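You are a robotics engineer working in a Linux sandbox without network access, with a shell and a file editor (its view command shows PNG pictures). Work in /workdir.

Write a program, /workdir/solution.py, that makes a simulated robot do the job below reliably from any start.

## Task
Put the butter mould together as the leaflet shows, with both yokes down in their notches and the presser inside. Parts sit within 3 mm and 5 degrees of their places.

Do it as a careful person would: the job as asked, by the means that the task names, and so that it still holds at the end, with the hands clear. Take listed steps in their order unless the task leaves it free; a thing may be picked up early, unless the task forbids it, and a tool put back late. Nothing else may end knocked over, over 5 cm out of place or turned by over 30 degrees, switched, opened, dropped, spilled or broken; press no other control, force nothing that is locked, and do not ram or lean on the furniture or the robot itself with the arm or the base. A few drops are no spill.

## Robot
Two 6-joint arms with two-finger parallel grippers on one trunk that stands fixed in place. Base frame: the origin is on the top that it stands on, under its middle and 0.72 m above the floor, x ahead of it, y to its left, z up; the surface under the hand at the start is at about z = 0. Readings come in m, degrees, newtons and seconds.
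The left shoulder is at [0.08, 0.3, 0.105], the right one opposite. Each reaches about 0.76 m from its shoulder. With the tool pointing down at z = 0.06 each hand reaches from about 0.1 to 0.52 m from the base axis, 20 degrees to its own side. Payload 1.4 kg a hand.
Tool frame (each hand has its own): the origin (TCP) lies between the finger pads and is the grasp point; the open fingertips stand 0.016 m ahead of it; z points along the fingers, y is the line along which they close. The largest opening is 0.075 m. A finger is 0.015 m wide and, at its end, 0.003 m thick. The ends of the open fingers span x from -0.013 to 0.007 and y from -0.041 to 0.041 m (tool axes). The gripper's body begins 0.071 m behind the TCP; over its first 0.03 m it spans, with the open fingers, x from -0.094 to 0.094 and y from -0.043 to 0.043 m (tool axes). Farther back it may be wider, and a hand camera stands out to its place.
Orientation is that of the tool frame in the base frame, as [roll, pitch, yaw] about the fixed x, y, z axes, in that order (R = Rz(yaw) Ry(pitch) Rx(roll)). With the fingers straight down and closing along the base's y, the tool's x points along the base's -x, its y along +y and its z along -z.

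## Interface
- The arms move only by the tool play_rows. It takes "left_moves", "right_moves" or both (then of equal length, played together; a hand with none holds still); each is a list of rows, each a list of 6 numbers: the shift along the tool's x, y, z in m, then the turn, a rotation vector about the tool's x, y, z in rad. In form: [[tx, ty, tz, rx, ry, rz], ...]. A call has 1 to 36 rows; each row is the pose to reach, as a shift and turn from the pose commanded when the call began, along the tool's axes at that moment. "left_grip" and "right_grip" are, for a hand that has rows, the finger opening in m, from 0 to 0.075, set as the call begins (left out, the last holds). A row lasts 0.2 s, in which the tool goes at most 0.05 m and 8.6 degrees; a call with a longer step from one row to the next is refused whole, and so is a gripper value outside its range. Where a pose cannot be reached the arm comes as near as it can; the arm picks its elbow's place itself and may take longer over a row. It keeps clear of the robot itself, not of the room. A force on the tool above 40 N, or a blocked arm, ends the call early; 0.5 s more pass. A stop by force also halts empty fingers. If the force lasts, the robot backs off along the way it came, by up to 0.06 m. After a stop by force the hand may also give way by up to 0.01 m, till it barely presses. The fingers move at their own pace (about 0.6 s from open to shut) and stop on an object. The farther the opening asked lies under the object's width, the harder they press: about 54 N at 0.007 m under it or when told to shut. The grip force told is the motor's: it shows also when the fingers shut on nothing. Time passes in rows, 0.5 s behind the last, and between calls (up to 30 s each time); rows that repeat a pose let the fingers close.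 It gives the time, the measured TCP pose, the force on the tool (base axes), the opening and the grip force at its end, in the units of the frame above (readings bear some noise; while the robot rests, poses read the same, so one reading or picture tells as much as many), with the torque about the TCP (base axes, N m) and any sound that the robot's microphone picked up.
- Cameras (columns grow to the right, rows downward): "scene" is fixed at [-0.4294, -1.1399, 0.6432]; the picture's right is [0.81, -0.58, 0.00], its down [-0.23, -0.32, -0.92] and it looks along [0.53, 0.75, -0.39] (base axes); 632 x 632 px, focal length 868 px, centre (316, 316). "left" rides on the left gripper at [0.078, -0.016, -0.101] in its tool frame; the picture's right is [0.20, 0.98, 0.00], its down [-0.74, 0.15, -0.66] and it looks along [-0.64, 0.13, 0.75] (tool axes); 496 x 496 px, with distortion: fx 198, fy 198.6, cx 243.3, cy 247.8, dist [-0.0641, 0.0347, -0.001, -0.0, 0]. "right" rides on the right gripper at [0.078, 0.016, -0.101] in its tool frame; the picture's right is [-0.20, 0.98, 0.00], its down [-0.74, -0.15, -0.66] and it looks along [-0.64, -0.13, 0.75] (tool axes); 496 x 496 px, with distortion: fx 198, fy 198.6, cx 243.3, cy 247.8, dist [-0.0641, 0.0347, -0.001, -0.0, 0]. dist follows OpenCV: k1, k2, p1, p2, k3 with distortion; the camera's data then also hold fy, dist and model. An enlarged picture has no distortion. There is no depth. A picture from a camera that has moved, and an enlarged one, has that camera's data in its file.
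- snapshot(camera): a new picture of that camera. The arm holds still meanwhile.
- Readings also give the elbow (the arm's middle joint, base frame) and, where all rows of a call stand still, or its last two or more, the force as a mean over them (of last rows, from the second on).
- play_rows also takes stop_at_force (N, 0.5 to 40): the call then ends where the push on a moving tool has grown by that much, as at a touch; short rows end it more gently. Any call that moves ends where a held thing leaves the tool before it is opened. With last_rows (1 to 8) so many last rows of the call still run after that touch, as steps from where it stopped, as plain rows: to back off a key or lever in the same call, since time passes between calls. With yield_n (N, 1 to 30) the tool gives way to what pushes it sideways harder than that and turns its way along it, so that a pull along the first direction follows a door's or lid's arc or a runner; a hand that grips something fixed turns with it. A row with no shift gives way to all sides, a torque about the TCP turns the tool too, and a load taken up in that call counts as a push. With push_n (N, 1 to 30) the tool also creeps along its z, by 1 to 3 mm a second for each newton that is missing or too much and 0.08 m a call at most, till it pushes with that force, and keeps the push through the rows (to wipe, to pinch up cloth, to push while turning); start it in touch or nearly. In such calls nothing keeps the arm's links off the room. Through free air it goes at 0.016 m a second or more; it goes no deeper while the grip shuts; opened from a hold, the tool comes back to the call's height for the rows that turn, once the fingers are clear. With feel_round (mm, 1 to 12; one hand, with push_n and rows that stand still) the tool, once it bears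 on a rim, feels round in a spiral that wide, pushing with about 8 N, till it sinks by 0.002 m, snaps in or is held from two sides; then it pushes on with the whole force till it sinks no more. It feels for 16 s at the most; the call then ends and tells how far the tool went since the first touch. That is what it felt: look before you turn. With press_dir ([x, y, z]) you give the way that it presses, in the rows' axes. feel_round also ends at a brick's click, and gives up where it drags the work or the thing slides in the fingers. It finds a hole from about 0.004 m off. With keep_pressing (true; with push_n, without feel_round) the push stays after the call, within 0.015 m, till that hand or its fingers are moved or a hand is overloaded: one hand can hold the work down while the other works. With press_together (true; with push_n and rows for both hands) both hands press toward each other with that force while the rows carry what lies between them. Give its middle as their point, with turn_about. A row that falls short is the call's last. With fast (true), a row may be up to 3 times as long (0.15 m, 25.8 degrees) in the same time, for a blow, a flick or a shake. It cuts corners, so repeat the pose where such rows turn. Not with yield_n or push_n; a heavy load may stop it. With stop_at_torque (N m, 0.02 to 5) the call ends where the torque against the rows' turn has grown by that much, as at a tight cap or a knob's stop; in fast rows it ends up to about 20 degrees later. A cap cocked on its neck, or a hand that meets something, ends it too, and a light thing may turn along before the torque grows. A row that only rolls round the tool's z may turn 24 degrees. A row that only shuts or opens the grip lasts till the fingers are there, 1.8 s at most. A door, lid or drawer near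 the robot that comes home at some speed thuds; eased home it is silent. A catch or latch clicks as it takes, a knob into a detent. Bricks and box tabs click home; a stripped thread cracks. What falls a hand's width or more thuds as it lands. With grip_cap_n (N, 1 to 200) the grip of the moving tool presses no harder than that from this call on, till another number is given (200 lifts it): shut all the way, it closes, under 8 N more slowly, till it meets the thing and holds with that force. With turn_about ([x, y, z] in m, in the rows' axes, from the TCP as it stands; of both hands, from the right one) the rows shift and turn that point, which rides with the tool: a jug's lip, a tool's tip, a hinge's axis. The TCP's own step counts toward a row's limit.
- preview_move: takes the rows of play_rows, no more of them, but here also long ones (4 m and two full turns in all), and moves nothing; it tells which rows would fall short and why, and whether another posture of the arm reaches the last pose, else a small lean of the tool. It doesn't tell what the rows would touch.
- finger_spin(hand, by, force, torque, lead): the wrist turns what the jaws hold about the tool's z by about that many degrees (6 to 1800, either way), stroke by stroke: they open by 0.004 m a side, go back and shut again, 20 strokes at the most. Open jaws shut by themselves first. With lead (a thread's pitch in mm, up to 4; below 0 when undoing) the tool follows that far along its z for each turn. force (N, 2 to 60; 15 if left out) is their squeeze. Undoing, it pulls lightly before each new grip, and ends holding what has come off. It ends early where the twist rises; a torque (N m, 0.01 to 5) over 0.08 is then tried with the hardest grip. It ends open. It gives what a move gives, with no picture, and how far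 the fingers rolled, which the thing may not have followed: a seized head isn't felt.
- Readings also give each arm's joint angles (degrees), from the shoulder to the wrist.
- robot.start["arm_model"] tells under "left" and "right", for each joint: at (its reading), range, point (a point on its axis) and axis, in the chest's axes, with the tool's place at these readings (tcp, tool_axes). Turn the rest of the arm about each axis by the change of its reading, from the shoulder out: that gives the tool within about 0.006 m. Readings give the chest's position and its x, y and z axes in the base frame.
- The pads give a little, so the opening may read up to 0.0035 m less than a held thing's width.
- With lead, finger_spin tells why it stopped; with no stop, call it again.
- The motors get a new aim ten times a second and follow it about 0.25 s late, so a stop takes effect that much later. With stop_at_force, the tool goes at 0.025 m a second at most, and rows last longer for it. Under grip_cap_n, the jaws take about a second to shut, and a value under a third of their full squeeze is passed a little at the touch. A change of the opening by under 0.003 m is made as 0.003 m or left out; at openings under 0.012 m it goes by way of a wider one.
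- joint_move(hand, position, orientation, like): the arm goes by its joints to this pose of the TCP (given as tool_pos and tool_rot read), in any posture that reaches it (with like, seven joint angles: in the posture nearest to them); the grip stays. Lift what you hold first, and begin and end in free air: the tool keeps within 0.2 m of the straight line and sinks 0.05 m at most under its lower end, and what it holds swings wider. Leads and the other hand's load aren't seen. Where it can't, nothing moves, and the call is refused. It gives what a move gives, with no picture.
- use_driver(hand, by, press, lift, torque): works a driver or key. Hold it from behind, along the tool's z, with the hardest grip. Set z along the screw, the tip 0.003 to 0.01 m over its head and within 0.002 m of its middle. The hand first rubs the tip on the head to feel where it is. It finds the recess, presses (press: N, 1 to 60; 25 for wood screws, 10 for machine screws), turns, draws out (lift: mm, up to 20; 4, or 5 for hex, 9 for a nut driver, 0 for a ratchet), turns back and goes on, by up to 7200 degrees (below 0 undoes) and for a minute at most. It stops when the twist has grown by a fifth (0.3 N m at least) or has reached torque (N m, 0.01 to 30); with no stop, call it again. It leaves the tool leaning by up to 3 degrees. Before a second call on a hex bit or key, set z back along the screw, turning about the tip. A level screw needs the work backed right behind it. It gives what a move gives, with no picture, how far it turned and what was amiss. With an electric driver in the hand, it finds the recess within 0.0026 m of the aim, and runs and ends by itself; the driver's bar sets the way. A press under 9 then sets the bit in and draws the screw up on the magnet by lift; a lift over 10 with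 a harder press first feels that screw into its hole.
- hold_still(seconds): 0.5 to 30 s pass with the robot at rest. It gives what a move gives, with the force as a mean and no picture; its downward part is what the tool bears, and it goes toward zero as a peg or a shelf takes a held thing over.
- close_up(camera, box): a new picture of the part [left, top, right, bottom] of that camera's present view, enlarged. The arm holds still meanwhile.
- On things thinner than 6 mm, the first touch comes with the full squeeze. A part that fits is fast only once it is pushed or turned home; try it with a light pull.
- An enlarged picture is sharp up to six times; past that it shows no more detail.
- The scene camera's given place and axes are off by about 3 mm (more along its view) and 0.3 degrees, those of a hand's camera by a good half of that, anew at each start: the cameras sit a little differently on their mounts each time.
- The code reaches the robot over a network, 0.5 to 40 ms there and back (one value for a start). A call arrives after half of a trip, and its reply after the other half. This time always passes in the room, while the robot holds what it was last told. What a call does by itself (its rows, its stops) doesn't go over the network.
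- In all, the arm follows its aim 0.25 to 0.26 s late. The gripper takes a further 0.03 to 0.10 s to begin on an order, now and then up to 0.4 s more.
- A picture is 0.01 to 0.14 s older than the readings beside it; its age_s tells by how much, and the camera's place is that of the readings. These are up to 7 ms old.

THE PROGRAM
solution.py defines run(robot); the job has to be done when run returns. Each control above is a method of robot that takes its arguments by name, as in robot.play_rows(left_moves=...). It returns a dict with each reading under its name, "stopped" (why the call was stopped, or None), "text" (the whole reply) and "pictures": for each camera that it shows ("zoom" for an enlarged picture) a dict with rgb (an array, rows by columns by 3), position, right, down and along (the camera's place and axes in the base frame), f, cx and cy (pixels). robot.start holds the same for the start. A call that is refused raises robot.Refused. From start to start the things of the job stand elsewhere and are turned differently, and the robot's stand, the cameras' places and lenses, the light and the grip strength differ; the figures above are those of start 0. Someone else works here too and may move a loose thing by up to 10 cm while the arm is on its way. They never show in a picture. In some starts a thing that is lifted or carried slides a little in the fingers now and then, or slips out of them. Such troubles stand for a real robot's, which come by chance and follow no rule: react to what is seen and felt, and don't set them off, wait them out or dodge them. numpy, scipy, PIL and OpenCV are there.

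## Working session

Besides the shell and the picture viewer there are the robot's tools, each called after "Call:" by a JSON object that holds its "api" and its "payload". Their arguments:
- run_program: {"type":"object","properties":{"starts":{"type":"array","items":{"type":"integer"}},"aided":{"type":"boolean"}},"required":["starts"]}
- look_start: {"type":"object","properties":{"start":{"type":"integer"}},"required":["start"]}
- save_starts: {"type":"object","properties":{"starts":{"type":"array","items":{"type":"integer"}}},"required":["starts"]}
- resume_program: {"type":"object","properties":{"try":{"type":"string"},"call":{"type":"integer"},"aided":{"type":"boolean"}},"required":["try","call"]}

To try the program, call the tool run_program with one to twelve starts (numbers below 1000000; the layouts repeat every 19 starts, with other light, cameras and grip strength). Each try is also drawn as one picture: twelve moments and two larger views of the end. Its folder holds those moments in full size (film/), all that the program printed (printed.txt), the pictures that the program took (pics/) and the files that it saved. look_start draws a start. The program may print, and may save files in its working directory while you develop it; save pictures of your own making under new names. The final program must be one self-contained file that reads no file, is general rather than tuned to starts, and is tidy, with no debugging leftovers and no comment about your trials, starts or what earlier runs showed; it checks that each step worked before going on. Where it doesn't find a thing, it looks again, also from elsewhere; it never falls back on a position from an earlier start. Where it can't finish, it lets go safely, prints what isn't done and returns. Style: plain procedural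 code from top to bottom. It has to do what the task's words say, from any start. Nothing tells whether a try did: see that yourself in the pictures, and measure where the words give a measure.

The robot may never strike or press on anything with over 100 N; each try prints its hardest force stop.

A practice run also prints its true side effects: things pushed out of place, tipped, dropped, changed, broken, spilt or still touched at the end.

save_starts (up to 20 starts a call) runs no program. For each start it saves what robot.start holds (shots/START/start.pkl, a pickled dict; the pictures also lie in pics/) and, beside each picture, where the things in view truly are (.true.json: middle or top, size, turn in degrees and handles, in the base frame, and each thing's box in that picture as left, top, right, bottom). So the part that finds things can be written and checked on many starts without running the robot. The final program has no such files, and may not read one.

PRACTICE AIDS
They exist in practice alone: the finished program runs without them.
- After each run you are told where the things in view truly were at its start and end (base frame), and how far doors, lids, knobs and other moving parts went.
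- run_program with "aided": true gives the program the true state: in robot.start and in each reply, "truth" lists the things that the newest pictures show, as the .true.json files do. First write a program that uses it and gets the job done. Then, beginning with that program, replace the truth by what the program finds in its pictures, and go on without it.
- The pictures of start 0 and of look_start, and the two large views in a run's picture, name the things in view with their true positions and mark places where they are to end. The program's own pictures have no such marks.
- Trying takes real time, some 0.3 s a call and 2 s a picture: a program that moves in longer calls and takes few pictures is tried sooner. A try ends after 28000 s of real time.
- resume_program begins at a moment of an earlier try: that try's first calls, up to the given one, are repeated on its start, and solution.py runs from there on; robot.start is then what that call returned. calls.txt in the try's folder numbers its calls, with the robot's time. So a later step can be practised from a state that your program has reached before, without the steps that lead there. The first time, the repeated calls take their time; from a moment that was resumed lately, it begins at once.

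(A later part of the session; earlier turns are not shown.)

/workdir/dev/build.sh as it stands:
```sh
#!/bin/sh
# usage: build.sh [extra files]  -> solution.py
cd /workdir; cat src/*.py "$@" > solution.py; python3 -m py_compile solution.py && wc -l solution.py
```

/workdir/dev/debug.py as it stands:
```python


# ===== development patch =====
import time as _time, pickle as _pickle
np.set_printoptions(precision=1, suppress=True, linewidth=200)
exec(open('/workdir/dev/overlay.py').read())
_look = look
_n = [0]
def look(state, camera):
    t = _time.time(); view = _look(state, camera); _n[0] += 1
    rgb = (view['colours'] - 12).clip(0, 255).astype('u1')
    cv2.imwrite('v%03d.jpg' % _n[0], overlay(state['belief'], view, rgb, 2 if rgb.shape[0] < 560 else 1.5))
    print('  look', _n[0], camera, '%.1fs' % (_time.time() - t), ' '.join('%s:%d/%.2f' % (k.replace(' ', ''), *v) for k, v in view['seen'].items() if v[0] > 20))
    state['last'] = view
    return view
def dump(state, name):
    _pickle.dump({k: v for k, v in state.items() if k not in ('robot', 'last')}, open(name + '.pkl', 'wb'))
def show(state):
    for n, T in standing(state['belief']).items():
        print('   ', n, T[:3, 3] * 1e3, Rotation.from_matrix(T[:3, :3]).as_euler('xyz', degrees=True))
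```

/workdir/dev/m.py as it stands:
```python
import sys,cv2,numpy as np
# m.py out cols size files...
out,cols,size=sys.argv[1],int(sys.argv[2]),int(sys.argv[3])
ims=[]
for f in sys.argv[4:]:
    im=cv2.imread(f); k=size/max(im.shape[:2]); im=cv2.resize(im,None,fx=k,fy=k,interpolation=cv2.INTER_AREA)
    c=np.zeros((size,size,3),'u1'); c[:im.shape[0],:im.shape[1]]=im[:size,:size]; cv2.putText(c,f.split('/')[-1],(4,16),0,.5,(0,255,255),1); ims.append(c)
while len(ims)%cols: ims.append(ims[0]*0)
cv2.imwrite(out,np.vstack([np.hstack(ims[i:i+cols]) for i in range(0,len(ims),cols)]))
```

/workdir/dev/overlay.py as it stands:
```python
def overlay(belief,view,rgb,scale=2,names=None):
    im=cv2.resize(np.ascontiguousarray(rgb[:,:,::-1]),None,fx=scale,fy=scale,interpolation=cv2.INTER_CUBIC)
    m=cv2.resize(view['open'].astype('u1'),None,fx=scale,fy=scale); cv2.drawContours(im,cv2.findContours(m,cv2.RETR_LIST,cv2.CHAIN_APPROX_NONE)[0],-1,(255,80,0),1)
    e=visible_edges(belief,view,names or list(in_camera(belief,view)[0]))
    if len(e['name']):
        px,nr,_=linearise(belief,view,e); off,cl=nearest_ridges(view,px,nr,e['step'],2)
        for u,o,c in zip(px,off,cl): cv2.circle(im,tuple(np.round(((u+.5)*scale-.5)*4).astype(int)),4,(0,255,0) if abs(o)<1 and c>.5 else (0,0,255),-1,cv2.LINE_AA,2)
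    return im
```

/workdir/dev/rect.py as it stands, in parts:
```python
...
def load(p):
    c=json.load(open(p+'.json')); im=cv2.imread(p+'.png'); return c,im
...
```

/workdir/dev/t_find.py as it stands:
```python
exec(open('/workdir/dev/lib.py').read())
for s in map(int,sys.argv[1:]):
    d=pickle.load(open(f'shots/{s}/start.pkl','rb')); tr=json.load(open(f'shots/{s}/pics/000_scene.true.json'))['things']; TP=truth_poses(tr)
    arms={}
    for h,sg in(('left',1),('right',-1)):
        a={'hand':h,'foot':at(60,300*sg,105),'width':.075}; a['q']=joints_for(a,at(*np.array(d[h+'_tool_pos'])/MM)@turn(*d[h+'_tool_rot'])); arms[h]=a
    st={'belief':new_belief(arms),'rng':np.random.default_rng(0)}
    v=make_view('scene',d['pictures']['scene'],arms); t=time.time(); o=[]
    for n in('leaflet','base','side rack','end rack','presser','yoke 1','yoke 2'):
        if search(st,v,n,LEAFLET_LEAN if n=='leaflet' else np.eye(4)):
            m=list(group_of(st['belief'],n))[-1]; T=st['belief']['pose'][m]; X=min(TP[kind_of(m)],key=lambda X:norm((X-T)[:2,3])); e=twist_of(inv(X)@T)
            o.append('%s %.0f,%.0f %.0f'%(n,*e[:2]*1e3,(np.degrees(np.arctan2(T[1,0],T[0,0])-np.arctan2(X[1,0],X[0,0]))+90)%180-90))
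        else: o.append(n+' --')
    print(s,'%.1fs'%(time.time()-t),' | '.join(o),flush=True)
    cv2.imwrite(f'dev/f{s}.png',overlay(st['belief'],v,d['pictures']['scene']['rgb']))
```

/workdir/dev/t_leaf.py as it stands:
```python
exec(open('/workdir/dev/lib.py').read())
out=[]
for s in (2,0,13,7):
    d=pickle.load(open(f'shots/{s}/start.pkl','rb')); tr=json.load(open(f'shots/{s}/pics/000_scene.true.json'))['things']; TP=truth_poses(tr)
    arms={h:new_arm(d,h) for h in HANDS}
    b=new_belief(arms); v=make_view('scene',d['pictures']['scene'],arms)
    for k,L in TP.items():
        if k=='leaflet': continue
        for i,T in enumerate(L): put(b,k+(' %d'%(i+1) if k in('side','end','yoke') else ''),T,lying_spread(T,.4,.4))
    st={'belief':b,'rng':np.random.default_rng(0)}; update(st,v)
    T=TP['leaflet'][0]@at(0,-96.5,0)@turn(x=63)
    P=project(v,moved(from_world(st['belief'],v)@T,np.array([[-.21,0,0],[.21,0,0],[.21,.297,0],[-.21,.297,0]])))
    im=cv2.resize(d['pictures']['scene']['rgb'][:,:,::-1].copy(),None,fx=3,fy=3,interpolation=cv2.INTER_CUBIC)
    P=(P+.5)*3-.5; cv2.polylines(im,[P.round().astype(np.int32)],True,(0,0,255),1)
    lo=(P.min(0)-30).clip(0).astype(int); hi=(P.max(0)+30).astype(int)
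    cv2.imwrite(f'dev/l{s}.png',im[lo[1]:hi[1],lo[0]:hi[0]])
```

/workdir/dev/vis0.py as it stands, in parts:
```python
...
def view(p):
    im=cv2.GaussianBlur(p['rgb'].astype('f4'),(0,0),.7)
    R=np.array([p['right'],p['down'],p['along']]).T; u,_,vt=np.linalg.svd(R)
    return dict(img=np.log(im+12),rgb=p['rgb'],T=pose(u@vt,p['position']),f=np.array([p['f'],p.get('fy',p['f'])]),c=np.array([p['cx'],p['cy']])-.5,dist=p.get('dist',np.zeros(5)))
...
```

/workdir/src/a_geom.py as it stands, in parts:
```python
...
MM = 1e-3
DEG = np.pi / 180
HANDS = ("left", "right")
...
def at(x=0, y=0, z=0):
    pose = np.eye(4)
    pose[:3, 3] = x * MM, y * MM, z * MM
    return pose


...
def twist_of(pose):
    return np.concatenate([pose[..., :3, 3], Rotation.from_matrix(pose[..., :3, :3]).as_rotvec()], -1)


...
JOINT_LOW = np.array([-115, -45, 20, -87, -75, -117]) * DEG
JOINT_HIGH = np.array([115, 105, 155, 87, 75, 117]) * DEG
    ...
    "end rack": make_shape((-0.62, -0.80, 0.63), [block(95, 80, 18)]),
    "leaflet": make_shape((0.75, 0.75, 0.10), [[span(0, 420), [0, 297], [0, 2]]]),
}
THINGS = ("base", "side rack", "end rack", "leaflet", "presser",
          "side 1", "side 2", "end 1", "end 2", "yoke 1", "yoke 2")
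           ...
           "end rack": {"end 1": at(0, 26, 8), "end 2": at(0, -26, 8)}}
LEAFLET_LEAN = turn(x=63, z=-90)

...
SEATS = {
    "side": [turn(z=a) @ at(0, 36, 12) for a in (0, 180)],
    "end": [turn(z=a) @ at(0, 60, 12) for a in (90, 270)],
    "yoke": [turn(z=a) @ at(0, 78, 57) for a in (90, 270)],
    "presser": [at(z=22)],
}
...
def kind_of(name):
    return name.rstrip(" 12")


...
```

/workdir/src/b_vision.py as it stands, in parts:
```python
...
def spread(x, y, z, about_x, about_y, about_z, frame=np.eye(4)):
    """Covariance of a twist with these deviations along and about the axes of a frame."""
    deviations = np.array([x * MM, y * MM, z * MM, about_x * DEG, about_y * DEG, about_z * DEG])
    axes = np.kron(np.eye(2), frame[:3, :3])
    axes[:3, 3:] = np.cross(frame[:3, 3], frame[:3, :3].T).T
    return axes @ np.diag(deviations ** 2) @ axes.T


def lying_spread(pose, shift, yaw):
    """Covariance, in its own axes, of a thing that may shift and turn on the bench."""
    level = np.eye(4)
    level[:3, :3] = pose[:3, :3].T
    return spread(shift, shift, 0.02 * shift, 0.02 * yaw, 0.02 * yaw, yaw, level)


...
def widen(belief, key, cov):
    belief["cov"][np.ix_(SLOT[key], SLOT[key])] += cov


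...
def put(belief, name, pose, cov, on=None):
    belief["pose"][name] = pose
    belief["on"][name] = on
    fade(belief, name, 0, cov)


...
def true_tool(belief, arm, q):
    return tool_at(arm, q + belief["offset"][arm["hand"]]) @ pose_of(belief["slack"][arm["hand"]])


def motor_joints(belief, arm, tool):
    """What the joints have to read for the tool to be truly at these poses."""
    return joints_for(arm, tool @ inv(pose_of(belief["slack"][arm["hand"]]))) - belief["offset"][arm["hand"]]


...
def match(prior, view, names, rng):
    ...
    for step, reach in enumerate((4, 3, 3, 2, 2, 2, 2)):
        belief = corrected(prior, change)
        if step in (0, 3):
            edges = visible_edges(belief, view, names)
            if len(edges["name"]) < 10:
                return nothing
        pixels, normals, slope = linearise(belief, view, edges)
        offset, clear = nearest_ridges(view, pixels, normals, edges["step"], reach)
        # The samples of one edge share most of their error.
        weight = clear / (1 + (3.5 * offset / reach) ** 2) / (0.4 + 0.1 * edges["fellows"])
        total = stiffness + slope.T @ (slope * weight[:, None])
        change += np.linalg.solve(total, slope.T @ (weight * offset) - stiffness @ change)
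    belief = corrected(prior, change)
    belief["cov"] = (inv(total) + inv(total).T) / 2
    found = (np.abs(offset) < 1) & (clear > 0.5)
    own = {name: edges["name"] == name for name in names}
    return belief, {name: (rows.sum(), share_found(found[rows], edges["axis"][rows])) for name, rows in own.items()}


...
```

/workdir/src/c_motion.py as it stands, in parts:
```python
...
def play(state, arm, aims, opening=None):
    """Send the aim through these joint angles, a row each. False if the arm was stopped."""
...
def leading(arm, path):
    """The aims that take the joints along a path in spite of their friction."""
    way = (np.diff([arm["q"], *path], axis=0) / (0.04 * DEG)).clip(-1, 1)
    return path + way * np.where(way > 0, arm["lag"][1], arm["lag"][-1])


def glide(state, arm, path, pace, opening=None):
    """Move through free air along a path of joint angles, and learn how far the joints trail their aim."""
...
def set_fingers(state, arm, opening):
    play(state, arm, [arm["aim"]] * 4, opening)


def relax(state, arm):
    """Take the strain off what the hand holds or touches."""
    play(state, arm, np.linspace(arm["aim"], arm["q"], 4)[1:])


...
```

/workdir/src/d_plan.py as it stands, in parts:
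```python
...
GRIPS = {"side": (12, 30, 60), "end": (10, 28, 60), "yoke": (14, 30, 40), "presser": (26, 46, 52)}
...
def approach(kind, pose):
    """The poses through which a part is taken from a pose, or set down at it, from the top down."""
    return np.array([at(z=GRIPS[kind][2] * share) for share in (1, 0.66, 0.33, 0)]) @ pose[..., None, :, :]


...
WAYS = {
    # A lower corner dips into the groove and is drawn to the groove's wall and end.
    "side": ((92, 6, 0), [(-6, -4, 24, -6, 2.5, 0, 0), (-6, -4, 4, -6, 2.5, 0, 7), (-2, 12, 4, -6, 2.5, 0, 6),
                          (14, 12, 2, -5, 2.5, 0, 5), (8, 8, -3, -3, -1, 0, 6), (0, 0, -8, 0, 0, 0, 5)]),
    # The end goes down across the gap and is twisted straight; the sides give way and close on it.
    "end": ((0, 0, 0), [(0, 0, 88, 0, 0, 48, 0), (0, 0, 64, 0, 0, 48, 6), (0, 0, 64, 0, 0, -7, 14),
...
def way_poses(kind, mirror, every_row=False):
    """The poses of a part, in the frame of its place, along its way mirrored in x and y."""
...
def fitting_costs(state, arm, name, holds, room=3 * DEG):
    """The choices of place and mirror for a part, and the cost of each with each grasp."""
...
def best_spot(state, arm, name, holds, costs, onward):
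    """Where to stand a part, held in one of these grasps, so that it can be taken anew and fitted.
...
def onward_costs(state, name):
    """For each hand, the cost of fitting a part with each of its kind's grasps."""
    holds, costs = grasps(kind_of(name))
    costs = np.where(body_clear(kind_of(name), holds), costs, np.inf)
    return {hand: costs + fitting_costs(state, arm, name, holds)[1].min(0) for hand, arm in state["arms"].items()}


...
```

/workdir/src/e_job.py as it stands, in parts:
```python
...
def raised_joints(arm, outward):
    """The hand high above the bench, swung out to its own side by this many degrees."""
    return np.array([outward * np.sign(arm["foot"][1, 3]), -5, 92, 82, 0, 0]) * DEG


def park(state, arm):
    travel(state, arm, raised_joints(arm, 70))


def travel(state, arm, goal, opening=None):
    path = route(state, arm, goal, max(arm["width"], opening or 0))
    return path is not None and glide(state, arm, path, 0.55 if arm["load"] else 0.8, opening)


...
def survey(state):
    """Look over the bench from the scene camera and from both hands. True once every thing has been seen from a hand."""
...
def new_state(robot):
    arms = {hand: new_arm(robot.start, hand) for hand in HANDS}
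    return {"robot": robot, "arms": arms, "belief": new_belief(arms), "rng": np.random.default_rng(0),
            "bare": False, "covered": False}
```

View /workdir/dev/a.png

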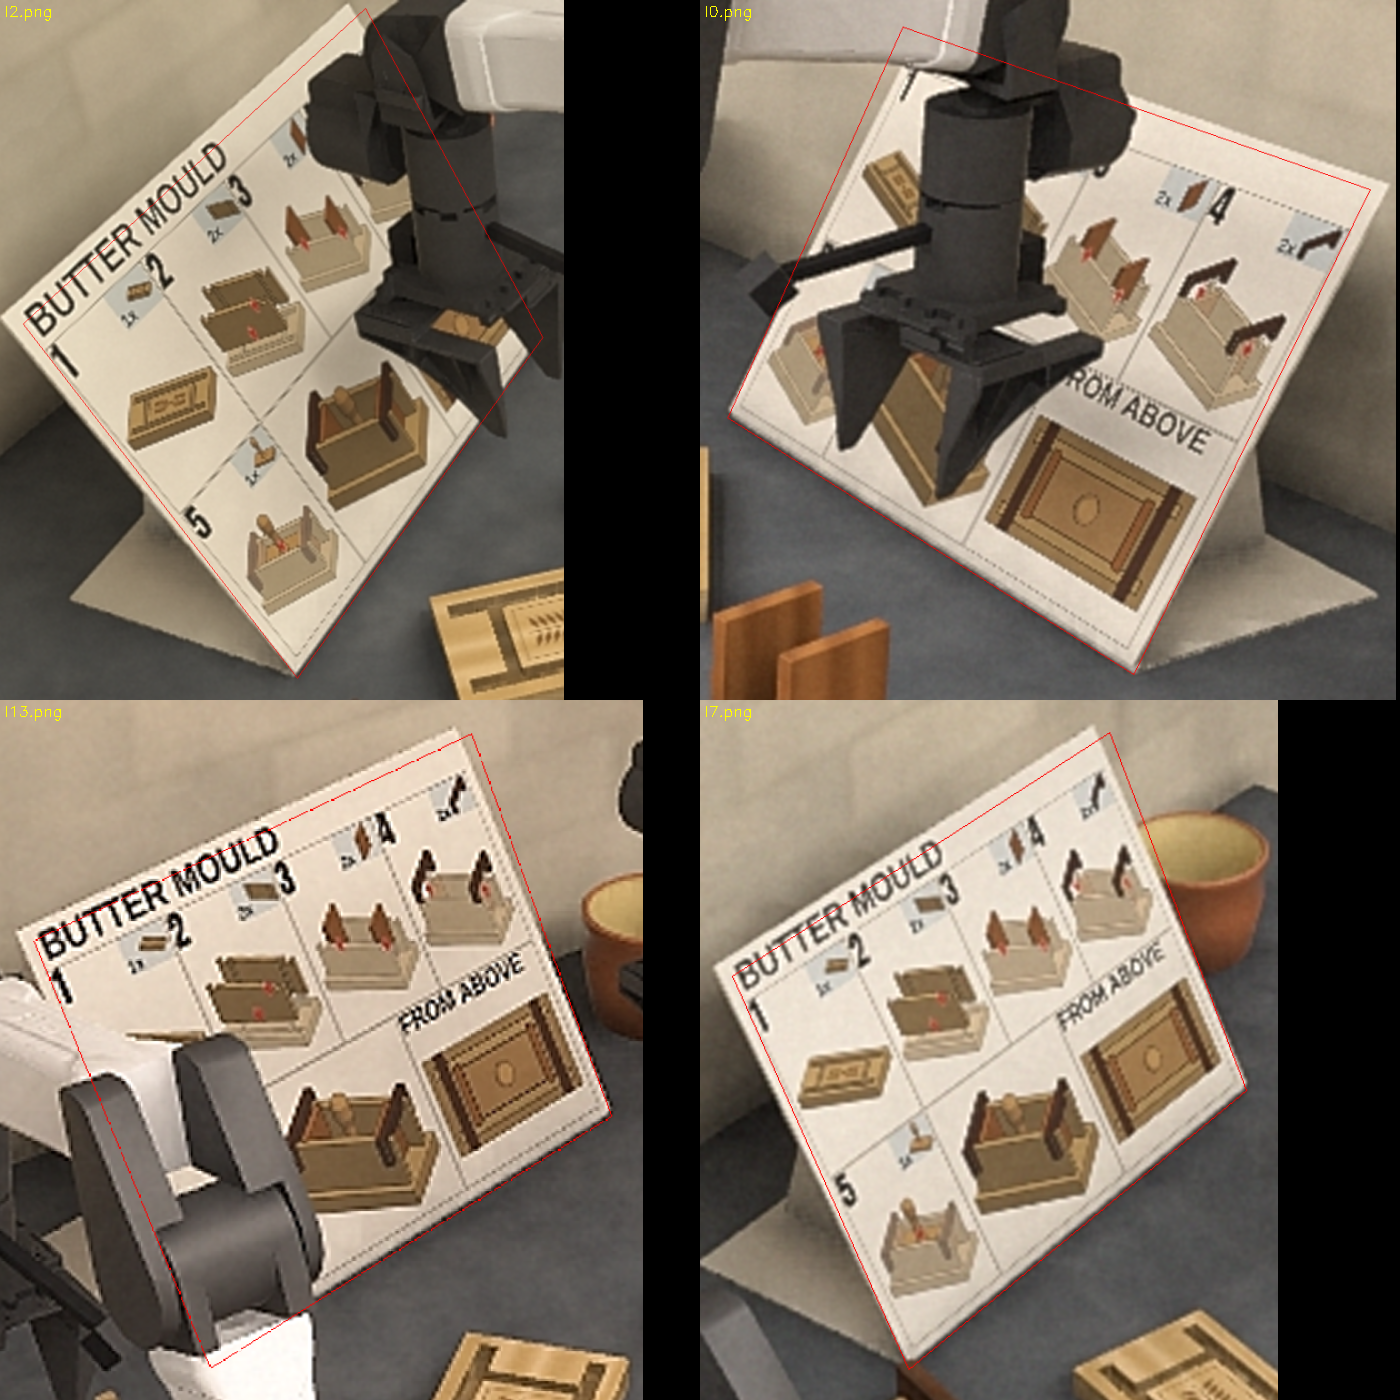

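```bash
cd /workdir && sed -i 's/\[0, 297\], \[0, 2\]/[0, 305], [0, 2]/; s/turn(x=63, z=-90)/turn(x=60, z=-90)/' src/a_geom.py && sed -i 's/turn(x=63)/turn(x=60)/; s/\.297/.305/g' dev/t_leaf.py && sed -i "s/TP\[kind_of(m)\]/TP.get(kind_of(m),[T])/" dev/t_find.py && export OMP_NUM_THREADS=1 OPENBLAS_NUM_THREADS=1 && (python3 dev/t_find.py 0 1 2 3 4 5 6 7 8 9 > /tmp/a.txt 2>&1 & python3 dev/t_find.py 10 11 12 13 14 15 16 17 18 > /tmp/b.txt 2>&1; wait); cut -d'|' -f1-3 /tmp/a.txt /tmp/b.txt
cat > src/f_steps.py <<'EOF'


# -------------------------------------------------------------------- steps

def joints_at(state, arm, tool):
    return motor_joints(state["belief"], arm, tool)


def held_pose(state, arm):
    """Where the part in the hand is, in the robot's frame."""
    return true_tool(state["belief"], arm, arm["q"]) @ state["belief"]["pose"][arm["load"]]


def slide(state, arm, tools, pace=0.15):
    """Move slowly through these poses of the tool."""
    path = joints_at(state, arm, np.array(tools))
    return np.isfinite(path).all() and glide(state, arm, path, pace)


def rise(state, arm, height):
    tool = true_tool(state["belief"], arm, arm["q"])
    path = joints_at(state, arm, np.array([at(z=height * share) for share in (0.2, 0.4, 0.7, 1)]) @ tool)
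    glide(state, arm, path[np.isfinite(path).all(1)].clip(JOINT_LOW, JOINT_HIGH), 0.2)


def make_room(state, arm):
    """Park the other arm."""
    for other in state["arms"].values():
        if other is not arm and norm(other["q"] - raised_joints(other, 70)) > 10 * DEG:
            park(state, other)


def pick(state, arm, name, hold):
    """Take a part in this grasp and lift it."""
    kind = kind_of(name)
    thickness, opening, height = GRIPS[kind]

    def tools():
        return approach(kind, state["belief"]["pose"][name]) @ hold

    make_room(state, arm)
    if not travel(state, arm, joints_at(state, arm, tools()[0]), opening * MM):
        return False
    if name not in look(state, arm["hand"])["confirms"]:
        return False
    upright = inv(hold) @ at(*hold[:3, 3] / MM)
    settle(state, arm, tools()[0], upright, (2, 2, 6, 1, 2, 1))
    slide(state, arm, tools()[1:])
    look(state, arm["hand"])
    settle(state, arm, tools()[-1], upright, (2, 0.8, 1.5, 0.7, 1.5, 0.7))
    relax(state, arm)
    set_fingers(state, arm, 0)
    if abs(arm["width"] / MM - thickness + 1) > 4:
        set_fingers(state, arm, opening * MM)
        rise(state, arm, height)
        return False
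    belief = state["belief"]
    pose = inv(true_tool(belief, arm, arm["q"])) @ belief["pose"][name]
    put(belief, name, pose, spread(2, 2, 2, 2, 2, 2, inv(pose)), arm["hand"])
    arm["load"] = name
    rise(state, arm, 40)
    return name in look(state, arm["hand"])["confirms"]


def let_go(state, arm, on=None):
    """Open the hand on a part that stands on the bench or on the base, and rise clear of it."""
    name, belief = arm["load"], state["belief"]
    _, opening, height = GRIPS[kind_of(name)]
    relax(state, arm)
    pose = held_pose(state, arm)
    put(belief, name, inv(belief["pose"][on]) @ pose if on else pose, spread(1.5, 1.5, 1.5, 2, 1.5, 1.5), on)
    arm["load"] = None
    set_fingers(state, arm, opening * MM)
    rise(state, arm, height)


def stand_down(state, arm, spot):
    """Stand the part in the hand upright on the bench."""
    name = arm["load"]

    def tools():
        return approach(kind_of(name), spot) @ inv(state["belief"]["pose"][name])

    if not travel(state, arm, joints_at(state, arm, tools()[1])):
        return False
    look(state, arm["hand"])
    slide(state, arm, [tools()[2], at(z=8) @ tools()[3]])
    settle(state, arm, at(z=8) @ tools()[3], state["belief"]["pose"][name], (5, 5, 4, 0.7, 0.7, 4))
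    slide(state, arm, [at(z=-6) @ tools()[3]], 0.07)
    let_go(state, arm)
    return name in look(state, arm["hand"])["confirms"]


def seat_error(pose, seat):
    """How far a part in the base's frame is from a place: mm at its middle, and degrees."""
    middle = at(z=30)
    error = twist_of(inv(seat @ middle) @ pose @ middle)
    return error[:3] / MM, error[3:] / DEG


def fit(state, arm, seat, mirror):
    """Lead the part in the hand along its way into its place. True if it is then down in it."""
    name = arm["load"]
    kind = kind_of(name)

    def tools(poses):
        return state["belief"]["pose"]["base"] @ seat @ poses @ inv(state["belief"]["pose"][name])

    hover = way_poses(kind, mirror)[0]
    point = at(*np.multiply(WAYS[kind][0], (*mirror, 1)))
    if not travel(state, arm, joints_at(state, arm, tools(hover))):
        return False
    for _ in range(3):
        look(state, arm["hand"])
        before = arm["q"]
        settle(state, arm, tools(hover), state["belief"]["pose"][name] @ point, (1.5, 1, 3, 1, 0.7, 0.4))
        if norm(arm["q"] - before) < 1.5 * DEG:
            break
    aims = leading(arm, joints_at(state, arm, tools(way_poses(kind, mirror, True))))
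    lead_in(state, arm, aims, seat)
    widen(state["belief"], "base", lying_spread(state["belief"]["pose"]["base"], 3, 2))
    look(state, arm["hand"])
    shift, lean = seat_error(inv(state["belief"]["pose"]["base"]) @ held_pose(state, arm), seat)
    print(name, "fit", shift, lean)
    return norm(shift[:2]) < 4 and abs(shift[2]) < 2.5 and abs(lean[1]) < 2


def lead_in(state, arm, aims, seat):
    play(state, arm, aims)


def place(state, names):
    """Put one of these parts into its place. Gives its name, or None."""
    choice = choose_grasp(state, names)
    if not choice:
        return None
    name, arm, hold = choice
    print("take", name, arm["hand"], hold[:3, 3] / MM, hold[:3, 2])
    if not pick(state, arm, name, hold):
        return None
    for attempt in range(4):
        hold = inv(state["belief"]["pose"][name])[None]
        choices, costs = fitting_costs(state, arm, name, hold, 1 * DEG)
        if not np.isfinite(costs.min()):
            break
        seat, mirror = choices[costs.argmin()]
        if fit(state, arm, seat, mirror):
            let_go(state, arm, "base")
            look(state, arm["hand"])
            print(name, "is at", *seat_error(state["belief"]["pose"][name], seat))
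            return name
        relax(state, arm)
        rise(state, arm, max(WAYS[kind_of(name)][1][0][2] - (held_pose(state, arm)[2, 3] - seat[2, 3]) / MM, 0) + 5)
    cost, _, spot = best_spot(state, arm, name, inv(state["belief"]["pose"][name])[None], [0], onward_costs(state, name))
    print("stand", name, cost, spot[:2, 3] / MM)
    stand_down(state, arm, spot)
    return name


def run(robot):
    state = new_state(robot)
    survey(state)
    for kind in SEATS:
        for attempt in range(6):
            names = [name for name in THINGS if kind_of(name) == kind and state["belief"]["on"][name] != "base"]
            if not names:
                break
            if not place(state, names):
                print("failed")
                return
    for arm in state["arms"].values():
        park(state, arm)
EOF
cat >> dev/debug.py <<'EOF'
def lead_in(state, arm, aims, seat):
    name = arm['load']; k = kind_of(name); i = 0
    def rep(tag):
        e = twist_of(inv(state['belief']['pose']['base'] @ seat) @ held_pose(state, arm)); print('     ', tag, e[:3] * 1e3, np.degrees(e[3:]))
    rep('hover')
    for st in WAYS[k][1][1:]:
        play(state, arm, aims[i:i + st[6]]); i += st[6]; rep(st[:6])
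def _timed(f):
    def g(*a, **k):
        t = _time.time(); r = f(*a, **k)
        if _time.time() - t > 1.5: print('  (%s %.1fs)' % (f.__name__, _time.time() - t))
        return r
    return g
choose_grasp = _timed(choose_grasp); route = _timed(route); best_spot = _timed(best_spot)
_settle = settle
def settle(state, arm, tool, point, tol):
    r = _settle(state, arm, tool, point, tol)
    e = twist_of(inv(true_tool(state["belief"], arm, arm["q"]) @ point) @ tool @ point); print('  settle', e[:3] * 1e3, np.degrees(e[3:]))
    return r
_place = place
def place(state, names):
    dump(state, 'st%03d' % _n[0]); return _place(state, names)
EOF
python3 - <<'EOF'
import re
p='/workdir/dev/debug.py'; s=open(p).read()
s=s.replace("for k, v in view['seen'].items() if v[0] > 20","for k, v in view['seen'].items() if v[0] > 20 and (v[1] < .7 or k == 'base' or state['belief']['on'][k] in HANDS)")
open(p,'w').write(s)
EOF
dev/build.sh dev/debug.py
cat > dev/t_plan.py <<'EOF'
exec(open('/workdir/dev/lib.py').read())
st=pickle.load(open(sys.argv[1],'rb'))
for names in (['side 1','side 2'],['side 1'],['side 2'],['end 1','end 2'],['yoke 1','yoke 2'],['presser']):
    t=time.time(); c=choose_grasp(st,names); print(names,c and (c[0],c[1]['hand'],c[2][:3,3],c[2][:3,2]),time.time()-t)
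EOF
python3 dev/t_plan.py runs/008_start1/survey.pkl
```

```text
0 7.1s leaflet -12,-89 -0 | base 8,1 0 | side rack -34,6 0 
1 6.0s leaflet -30,-84 -0 | base -- | side rack 13,20 -0 
2 4.6s leaflet 13,-93 -0 | base 6,6 -0 | side rack -1,-7 -0 
3 4.9s leaflet 0,0 0 | base 6,10 -0 | side rack -6,-12 -0 
4 8.0s leaflet -6,-88 0 | base -4,8 -0 | side rack -- 
5 4.7s leaflet 13,-85 -0 | base 1,-7 0 | side rack -- 
6 7.6s leaflet -41,-83 0 | base -- | side rack -11,-19 1 
7 7.5s leaflet 20,-104 -1 | base 6,16 -0 | side rack -9,-14 -0 
8 4.0s leaflet 16,-86 1 | base -10,9 -0 | side rack -- 
9 6.9s leaflet -14,-74 -1 | base -12,-6 -0 | side rack 1,12 0 
10 7.4s leaflet -4,-87 -0 | base -1,-1 0 | side rack -17,2 1 
11 4.3s leaflet -6,-78 -0 | base -9,3 -0 | side rack -1,-1 0 
12 4.9s leaflet 3,-104 1 | base -4,-5 0 | side rack -- 
13 6.6s leaflet 9,-94 -1 | base -3,5 -0 | side rack 5,-5 0 
14 8.2s leaflet 0,-87 -0 | base 1,5 0 | side rack -6,1 0 
15 8.9s leaflet -3,-81 0 | base 9,-5 -0 | side rack 9,-1 0 
16 4.3s leaflet -4,-88 0 | base 8,1 -0 | side rack 6,8 0 
17 4.6s leaflet 13,-93 -1 | base 9,-0 -1 | side rack -7,-8 -1 
18 4.7s leaflet 3,-89 0 | base -3,-2 0 | side rack -- 
1384 solution.py
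['side 1', 'side 2'] ('side 1', 'left', array([0.  , 0.  , 0.05]), array([ 0.14,  0.  , -0.99])) 0.35730862617492676
['side 1'] ('side 1', 'left', array([0.  , 0.  , 0.05]), array([ 0.14,  0.  , -0.99])) 0.1756892204284668
['side 2'] ('side 2', 'left', array([0.  , 0.  , 0.05]), array([ 0.14,  0.  , -0.99])) 0.17295336723327637
['end 1', 'end 2'] ('end 2', 'right', array([0.  , 0.  , 0.05]), array([ 0.28,  0.  , -0.96])) 0.3391425609588623
['yoke 1', 'yoke 2'] ('yoke 1', 'left', array([0.  , 0.  , 0.04]), array([ 0.14,  0.  , -0.99])) 0.22384023666381836
['presser'] ('presser', 'right', array([0.  , 0.  , 0.09]), array([ 0.31,  0.26, -0.91])) 0.28649473190307617
```

```bash
cd /workdir && python3 - <<'EOF'
p='/workdir/src/b_vision.py'; s=open(p).read()
s=s.replace('''        # The samples of one edge share most of their error.
        weight = clear / (1 + (3.5 * offset / reach) ** 2) / (0.4 + 0.1 * edges["fellows"])
''','''        # The samples of one edge share most of their error, and the leaflet's print passes for its edge.
        weight = clear / (1 + (3.5 * offset / reach) ** 2) / (0.4 + 0.1 * edges["fellows"])
        weight[edges["name"] == "leaflet"] *= 0.04
''')
open(p,'w').write(s)
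EOF
dev/build.sh dev/debug.py
```

```text
1385 solution.py
```

Call:
{"api": "run_program", "payload": {"starts": [1], "aided": true}}

```text
start 1: the program ran to its end; ended at 666 s after 395 calls; force stops 0; side effects: none; picture: runs/009_start1/film.png
truly, at the start (base frame, m): carved mould base middle [0.379, 0.052, 0.011], turned -180.0 degrees; mould side middle [0.345, 0.268, 0.046], turned 0.0 degrees; mould end middle [0.325, -0.184, 0.046], turned -90.0 degrees; mould yoke middle [0.325, 0.373, 0.019], turned -76.0 degrees; mould side middle [0.345, 0.212, 0.046], turned 0.0 degrees; mould end middle [0.325, -0.236, 0.046], turned -90.0 degrees; mould yoke middle [0.148, 0.054, 0.019], turned 87.0 degrees; butter presser middle [0.412, -0.105, 0.05], turned 25.0 degrees; butter crock middle [0.695, -0.46, 0.045], turned -90.0 degrees; leaflet middle [0.669, 0.058, 0.133], turned -88.0 degrees; cream crock middle [0.685, 0.5, 0.075], turned -90.0 degrees
truly, at the end (base frame, m): carved mould base middle [0.385, 0.037, 0.011], turned -162.0 degrees; mould side middle [0.374, 0.072, 0.05], turned 18.0 degrees; mould end middle [0.2, -0.02, 0.038], turned 30.0 degrees; mould yoke middle [0.325, 0.373, 0.019], turned -76.0 degrees; mould side middle [0.398, 0.0, 0.05], turned -162.0 degrees; mould end middle [0.328, 0.019, 0.05], turned 18.0 degrees; mould yoke middle [0.148, 0.054, 0.019], turned 87.0 degrees; butter presser middle [0.412, -0.105, 0.05], turned 25.0 degrees
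4  3.5 27.1] [-0.3  0.8  0.1]
      (0, 0, -8, 0, 0, 0) [-2.4  3.6 24.8] [-1.5  1.7  0.2]
  look 79 left 1.0s base:196/0.06 side1:147/0.14 side2:119/0.11 endrack:92/0.57 end2:54/0.22 end1:44/0.18
end 1 fit [-2.1  5.2 26.2] [-1.4  1.9  0.2]
  look 80 left 0.9s base:142/0.24 side1:89/0.18 side2:114/0.11 leaflet:159/0.33 presser:145/0.41 end1:58/0.86
  settle [-0.7  0.6 -2.2] [-0.4 -0.5 -0.2]
  look 81 left 0.9s base:137/0.15 side1:87/0.25 side2:111/0.11 leaflet:156/0.33 presser:144/0.43 end1:57/0.84
  settle [-0.3  0.5 -3. ] [ 0.2 -0.4 -0.2]
  look 82 left 1.0s base:126/0.17 side1:84/0.31 side2:115/0.12 presser:144/0.38 end1:58/0.81
  settle [-1.4  0.1  0.5] [ 0.  -0.3 -0.1]
      hover [ 1.   1.  87.5] [-0.2  0.3 48.1]
      (0, 0, 64, 0, 0, 48) [ 1.6 -0.3 60.5] [ 0.3 -0.3 48.3]
      (0, 0, 64, 0, 0, -7) [-0.7 -3.  69.8] [-0.9  0.2 -5.9]
      (0, 0, 64, 0, 0, 0) [-0.7  2.  59.9] [ 0.7  0.  -0.7]
      (0, 0, 14, 0, 0, 0) [-2.1  2.1 33.9] [-1.   1.4 -0.1]
      (0, 0, -8, 0, 0, 0) [-2.3  2.3 27.9] [-1.4  1.8 -0.1]
  look 83 left 1.1s base:238/0.24 side1:178/0.42 side2:151/0.25 endrack:119/0.47 end2:51/0.12
end 1 fit [-0.7  3.5 29.7] [-1.3  2.3 -0.4]
  look 84 left 0.9s base:147/0.22 siderack:21/0.38 side1:99/0.22 side2:109/0.13 leaflet:174/0.32 presser:145/0.43 end1:58/0.71
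  settle [-0.7  0.8 -3. ] [-0.4 -0.5 -0.1]
  look 85 left 0.9s base:150/0.24 side1:95/0.27 side2:103/0.17 leaflet:170/0.28 presser:144/0.39 end1:59/0.75
  settle [1.4 0.9 1.1] [-0.3 -0.6 -0.2]
      hover [-0.3 -1.7 86.9] [ 0.   0.7 48.2]
      (0, 0, 64, 0, 0, 48) [ 2.   2.9 59.1] [ 0.6 -0.6 48.1]
      (0, 0, 64, 0, 0, -7) [  0.3 -13.3  71.9] [-3.1  0.1 -5.2]
      (0, 0, 64, 0, 0, 0) [ -0.9 -12.1  68.4] [-2.5  0.9  0.6]
      (0, 0, 14, 0, 0, 0) [  0.6 -11.4  63.1] [-4.4  3.7  2.5]
      (0, 0, -8, 0, 0, 0) [  1.  -11.2  59.2] [-5.   5.1  3.3]
  look 86 left 1.1s base:242/0.19 side1:114/0.15 side2:170/0.24 endrack:131/0.60 end2:51/0.12 end1:38/0.45
end 1 fit [  1.4 -10.8  58.3] [-5.   5.4  2.6]
stand end 1 1.9590663153935441 [200. -26.]
  look 87 left 1.0s base:150/0.12 side1:47/0.09 side2:179/0.24 end2:46/0.39 leaflet:139/0.42 presser:95/0.42 end1:55/0.96
  settle [-2.2 -0.9 -6.2] [-0.4 -0.1  0.3]
  look 88 left 1.1s base:240/0.07 side1:190/0.16 side2:202/0.17 end2:50/0.12 leaflet:160/0.65 presser:112/0.55
take end 1 left [ 0.  0. 54.] [-0.4  0.  -0.9]
  look 89 left 1.0s base:257/0.10 side1:221/0.24 side2:190/0.22 end1:133/0.47 end2:50/0.10 leaflet:162/0.62 presser:106/0.55
failed
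```

```bash
cd /workdir && head -130 runs/009_start1/printed.txt | cut -c1-150
```

```text
  look 1 scene 0.7s 
  look 2 left 1.5s base:475/0.91 leaflet:174/0.53
  look 3 left 1.1s base:543/0.99
  look 4 left 1.3s leaflet:179/0.66
  look 5 right 1.4s base:664/0.95 leaflet:242/0.35
  look 6 right 0.9s base:657/0.98
  look 7 right 0.9s 
take side 1 left [ 0.  0. 52.] [ 0.1  0.  -1. ]
  look 8 left 1.1s base:417/0.99
  settle [ 0.7 -0.6  2. ] [ 0.2 -0.3 -0. ]
  look 9 left 0.8s base:260/1.00
  settle [-0.1 -0.6  0.8] [ 0.1 -0.6 -0.1]
  look 10 left 0.8s base:349/1.00 side1:136/0.96
  look 11 left 1.0s base:287/1.00 leaflet:168/0.54 side1:111/0.87
  settle [ 0.7  0.  -0. ] [-0.   0.1 -0.1]
  look 12 left 0.8s base:284/0.95 leaflet:106/0.63 side1:125/0.87
  settle [1.4 0.6 1.2] [-0.2  0.   0.2]
      hover [ 4.6 -5.  27.5] [-5.8 -2.5 -0.4]
      (-6, -4, 4, -6, 2.5, 0) [ 4.1 -4.5 10.2] [-5.9 -2.  -0.1]
      (-2, 12, 4, -6, 2.5, 0) [1.7 4.3 7.3] [-7.3 -2.5 -0.4]
      (14, 12, 2, -5, 2.5, 0) [-4.   7.8  7.1] [-5.9 -4.2  0.4]
      (8, 8, -3, -3, -1, 0) [-5.8  8.   1.8] [-3.5  0.4  0.6]
      (0, 0, -8, 0, 0, 0) [-5.1  7.9  1. ] [1.2 0.1 0.4]
  look 13 left 0.9s base:277/0.99 side1:85/0.87
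side 1 fit [ 0.4 -0.5  1.8] [0.7 2.  0.3]
  look 14 left 1.4s base:286/0.99 leaflet:100/0.30
side 1 is at [ 0.2 -0.5  1.5] [-0.4  2.1  0.3]
take side 2 left [ 0.  0. 52.] [ 0.1  0.  -1. ]
  look 15 left 0.9s base:399/0.96 side1:192/0.51
  settle [ 1.8  0.3 -1.5] [-0.4  0.2 -0.3]
  look 16 left 1.2s base:231/0.98 side1:44/0.34
  settle [-1.   0.7 -0.9] [-0.1 -0.3  0.2]
  look 17 left 1.0s base:299/0.97 side1:160/0.53 side2:136/0.97
stand side 2 1.3447054351801007 [180. -78.]
  look 18 left 0.8s base:126/0.95 side2:140/0.96
  settle [0.4 0.4 0.8] [-0.2 -0.  -0.3]
  look 19 left 1.0s base:212/0.97 leaflet:81/0.30
take side 2 right [ 0.  0. 52.] [-0.3  0.  -1. ]
  look 20 right 1.1s base:459/0.97
  settle [-0.7 -0.4  5.1] [0.3 0.7 0. ]
  look 21 right 0.8s base:333/0.96
  settle [-0.1  0.4  2.7] [ 0.4  0.4 -0. ]
  look 22 right 1.0s base:438/0.96 side2:132/0.94
  look 23 right 0.9s base:99/0.92 siderack:85/0.69 side2:124/0.65
  settle [-0.1 -0.4  1.2] [-0.3  0.5 -0.1]
      hover [ 6.  -3.4 28.1] [-5.7 -3.  -0. ]
      (-6, -4, 4, -6, 2.5, 0) [ 9.5 -1.   6.5] [-5.  -3.4 -0.1]
      (-2, 12, 4, -6, 2.5, 0) [5.3 6.6 7.6] [-7.  -3.3  0.2]
      (14, 12, 2, -5, 2.5, 0) [-8.  12.2  6.1] [-5.  -3.5  0.2]
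      (8, 8, -3, -3, -1, 0) [-6.4  9.   1.4] [-3.2  0.5  0.1]
      (0, 0, -8, 0, 0, 0) [-5.   8.4  0.7] [0.5 0.9 0.1]
  look 24 right 1.2s base:123/0.83 side1:118/0.29 side2:75/0.77
side 2 fit [-0.6  6.   1.4] [0.4 0.9 0.4]
  look 25 right 1.3s base:132/0.85 side1:178/0.12 side2:79/0.75
  settle [-1.2  0.4  1.6] [ 0.3  0.1 -0.1]
      hover [-4.8  3.7 26.7] [ 5.7  2.4 -0.1]
      (-6, -4, 4, -6, 2.5, 0) [-3.4  6.1  9. ] [ 6.2  2.  -0.1]
      (-2, 12, 4, -6, 2.5, 0) [-1.8  2.9  7.7] [8.8 2.3 0.2]
      (14, 12, 2, -5, 2.5, 0) [ 5.5 -1.   7.9] [ 6.5  3.4 -0.8]
      (8, 8, -3, -3, -1, 0) [ 3.8  1.5 -0. ] [ 4.7 -0.1 -0.9]
      (0, 0, -8, 0, 0, 0) [2.2 2.2 0.4] [ 0.1 -0.1 -0.8]
  look 26 right 0.8s base:100/0.96 side2:84/0.81
side 2 fit [-0.  -0.2  0.7] [-0.5 -0.9  0.1]
  look 27 right 1.0s base:113/0.94
side 2 is at [-0.6 -0.5 -0.4] [-1.1 -0.4  0.2]
take end 2 right [ 0.  0. 54.] [ 0.3  0.  -1. ]
  look 28 right 0.7s base:131/0.99
  settle [-0.5  0.8  4.1] [ 0.1 -1.   0.3]
  look 29 right 0.7s base:69/1.00
  settle [ 0.6 -0.6  0.7] [ 0.  -0.4 -0. ]
  look 30 right 0.7s base:110/0.96 end2:49/0.82
  look 31 right 1.6s base:400/0.83 leaflet:132/0.34 end2:50/0.64
  settle [ 0.6 -0.3 -1.9] [-0.3  0.6 -0. ]
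  look 32 right 1.5s base:400/0.80 side2:215/0.69 leaflet:130/0.32 end2:51/0.55
  settle [0.  0.  0.1] [ 0.1 -0.3  0. ]
  look 33 right 1.6s base:404/0.79 leaflet:126/0.30 end2:51/0.73
  settle [ 0.7  0.4 -0.4] [-0.4  0.5 -0. ]
      hover [-0.7  0.2 88.4] [  0.1  -0.7 -48. ]
      (0, 0, 64, 0, 0, 48) [-2.5  1.5 60.9] [  0.2   0.9 -48. ]
      (0, 0, 64, 0, 0, -7) [-0.1  1.9 65.3] [ 0.9 -0.   4.6]
      (0, 0, 64, 0, 0, 0) [-2.8 -1.1 63.3] [0.2 0.5 0.3]
      (0, 0, 14, 0, 0, 0) [ 0.9  0.1 11. ] [0.2 0.  0.1]
      (0, 0, -8, 0, 0, 0) [1.3 0.3 1.1] [-0.  -0.3  0.1]
  look 34 right 0.8s base:236/0.82
end 2 fit [-0.2 -0.8  2.2] [-0.   0.  -1.4]
  look 35 right 0.9s base:293/0.85 end2:69/0.64
end 2 is at [-1.1 -0.2  3. ] [-1.6  0.1 -1.5]
take end 1 right [ 0.  0. 54.] [ 0.1  0.  -1. ]
  look 36 right 0.8s base:229/0.96
  settle [-0.6  0.8  2.2] [ 0.1 -0.3  0.3]
  look 37 right 0.8s base:147/0.98
  settle [-0.3  0.2 -0.1] [-0.1 -0.   0.1]
  look 38 right 0.9s base:197/0.94 end1:51/0.84
stand end 1 2.1828043295657795 [180. -26.]
  look 39 right 1.1s base:256/0.60 end1:50/1.00
  settle [1.1 0.7 2.6] [-0.1 -0.4  0.1]
  look 40 right 0.9s base:269/0.62 siderack:41/0.65
take end 1 left [ 0.  0. 54.] [-0.4  0.  -0.9]
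  look 41 left 1.1s base:107/0.96 leaflet:132/0.32
  settle [-0.4  0.2  0.7] [-0.1 -0.  -0.1]
  look 42 left 1.0s base:82/0.98 side2:64/0.59 leaflet:49/0.20
  settle [-1.3 -0.4  1.1] [-0.1  0.2 -0. ]
  look 43 left 0.9s base:97/0.98 leaflet:104/0.32 end1:48/0.94
  look 44 left 1.1s base:145/0.57 leaflet:136/0.30 end1:46/0.67
  settle [ 0.3 -0.8 -2.1] [ 0.2 -0.4  0.2]
  look 45 left 1.1s base:145/0.68 leaflet:139/0.30 end1:46/0.76
  settle [-1.3  0.2  1.1] [ 0.4  0.3 -0.3]
  look 46 left 1.3s base:154/0.73 side2:144/0.68 leaflet:147/0.51 end1:47/0.70
  settle [-0.3 -0.3 -0.9] [ 0.3 -0.8 -0.1]
      hover [-0.1  0.4 88.9] [-0.6  0.6 48.1]
      (0, 0, 64, 0, 0, 48) [ 0.9  1.4 65.1] [ 0.1 -0.4 48. ]
      (0, 0, 64, 0, 0, -7) [ 1.5 -2.  63.6] [-0.1 -0.3 -5.8]
      (0, 0, 64, 0, 0, 0) [ 0.3  0.1 63.4] [-0.1 -0.1 -0.4]
      (0, 0, 14, 0, 0, 0) [ 0.4  0.6 47.3] [-2.2  1.4  0.2]
      (0, 0, -8, 0, 0, 0) [ 0.5  0.2 43. ] [-3.   2.2  0.4]
  look 47 left 1.2s base:202/0.75 side1:144/0.13 side2:137/0.19 end2:46/0.17 leaflet:150/0.01 end1:22/0.86
end 1 fit [ 4.8 -0.9 44.3] [-3.4  4.5  0.3]
  look 48 left 1.0s base:166/0.04 side1:104/0.12 side2:129/0.05 endrack:75/0.65 end2:33/0.06 leaflet:121/0.28 presser:145/0.12 end1:48/0.54
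  settle [ 2.8  0.6 -2.9] [ 0.3 -0.1 -0. ]
  look 49 left 0.9s base:147/0.21 side1:105/0.06 side2:134/0.13 leaflet:138/0.30 presser:145/0.20 end1:46/0.74
  settle [-0.1 -0.1 -1.5] [ 0.4 -0.   0.1]
      hover [-0.   0.2 89.5] [-0.4 -0.1 47.9]
      (0, 0, 64, 0, 0, 48) [ 2.2  3.4 61.8] [ 0.2 -0.9 47.9]
      (0, 0, 64, 0, 0, -7) [-2.2 -1.9 67.7] [-0.8  0.5 -5.8]
      (0, 0, 64, 0, 0, 0) [-0.6 -0.2 62.4] [-0.1 -0.2 -0.8]
      (0, 0, 14, 0, 0, 0) [ 2.   2.2 27.5] [-0.6  0.1  0.1]
      (0, 0, -8, 0, 0, 0) [-2.7  1.7 23.2] [-1.3  1.5  0.5]
  look 50 left 1.0s base:196/0.06 side1:135/0.19 side2:124/0.16 endrack:98/0.42 end2:37/0.00 leaflet:106/0.66
end 1 fit [-2.5  1.9 24.2] [-1.9  1.6  1.1]
  look 51 left 1.2s base:162/0.12 side1:96/0.09 side2:128/0.07 end2:22/0.18 presser:145/0.22 end1:48/0.73
```

View /workdir/runs/009_start1/film.png

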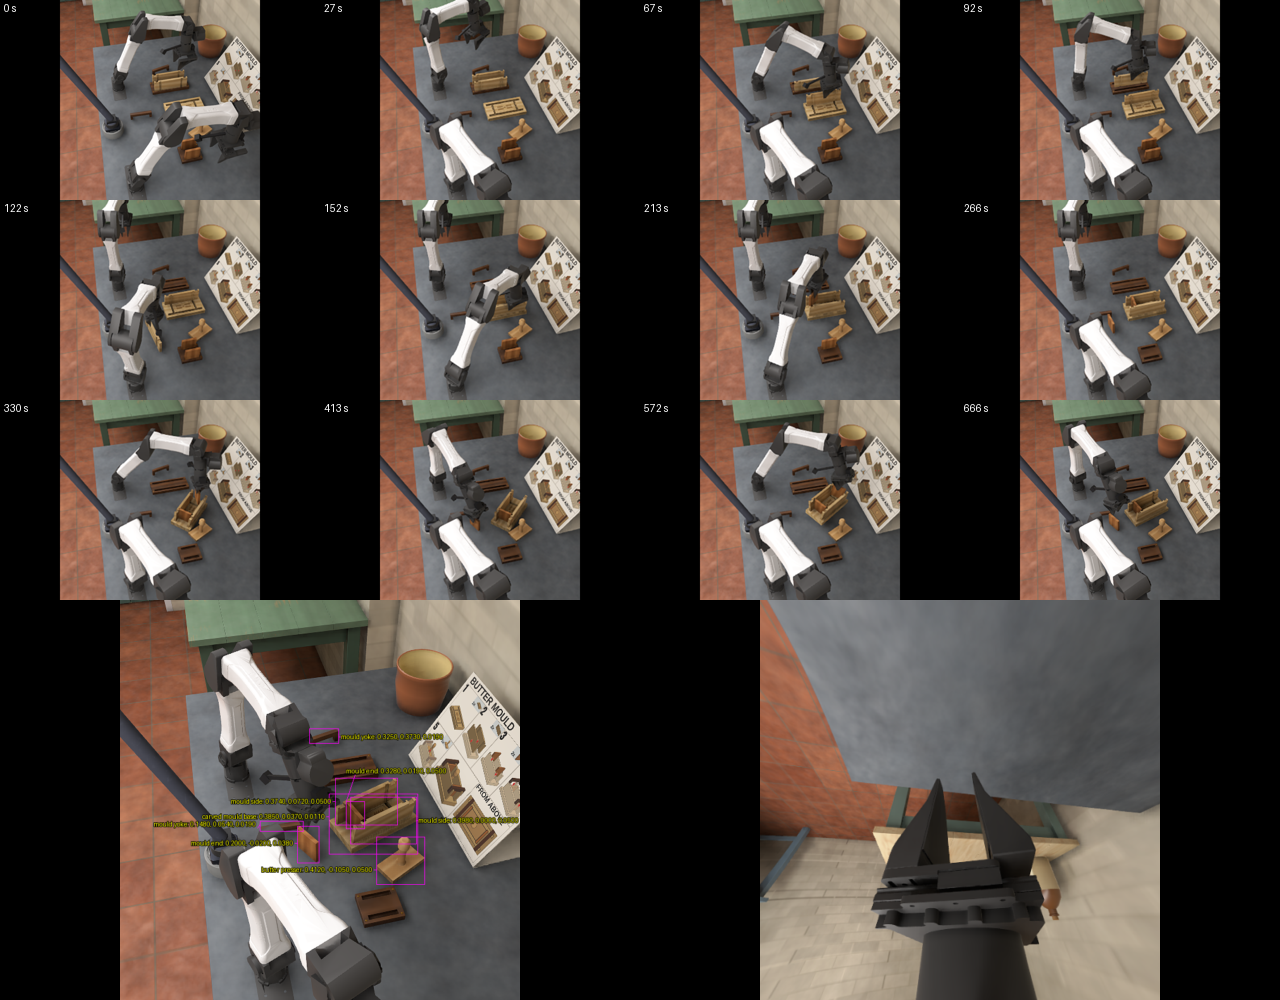

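```bash
cd /workdir && d=runs/009_start1; python3 dev/m.py dev/a.png 2 760 $d/v033.jpg $d/v035.jpg $d/v046.jpg $d/v047.jpg
```

```text
(no output)
```

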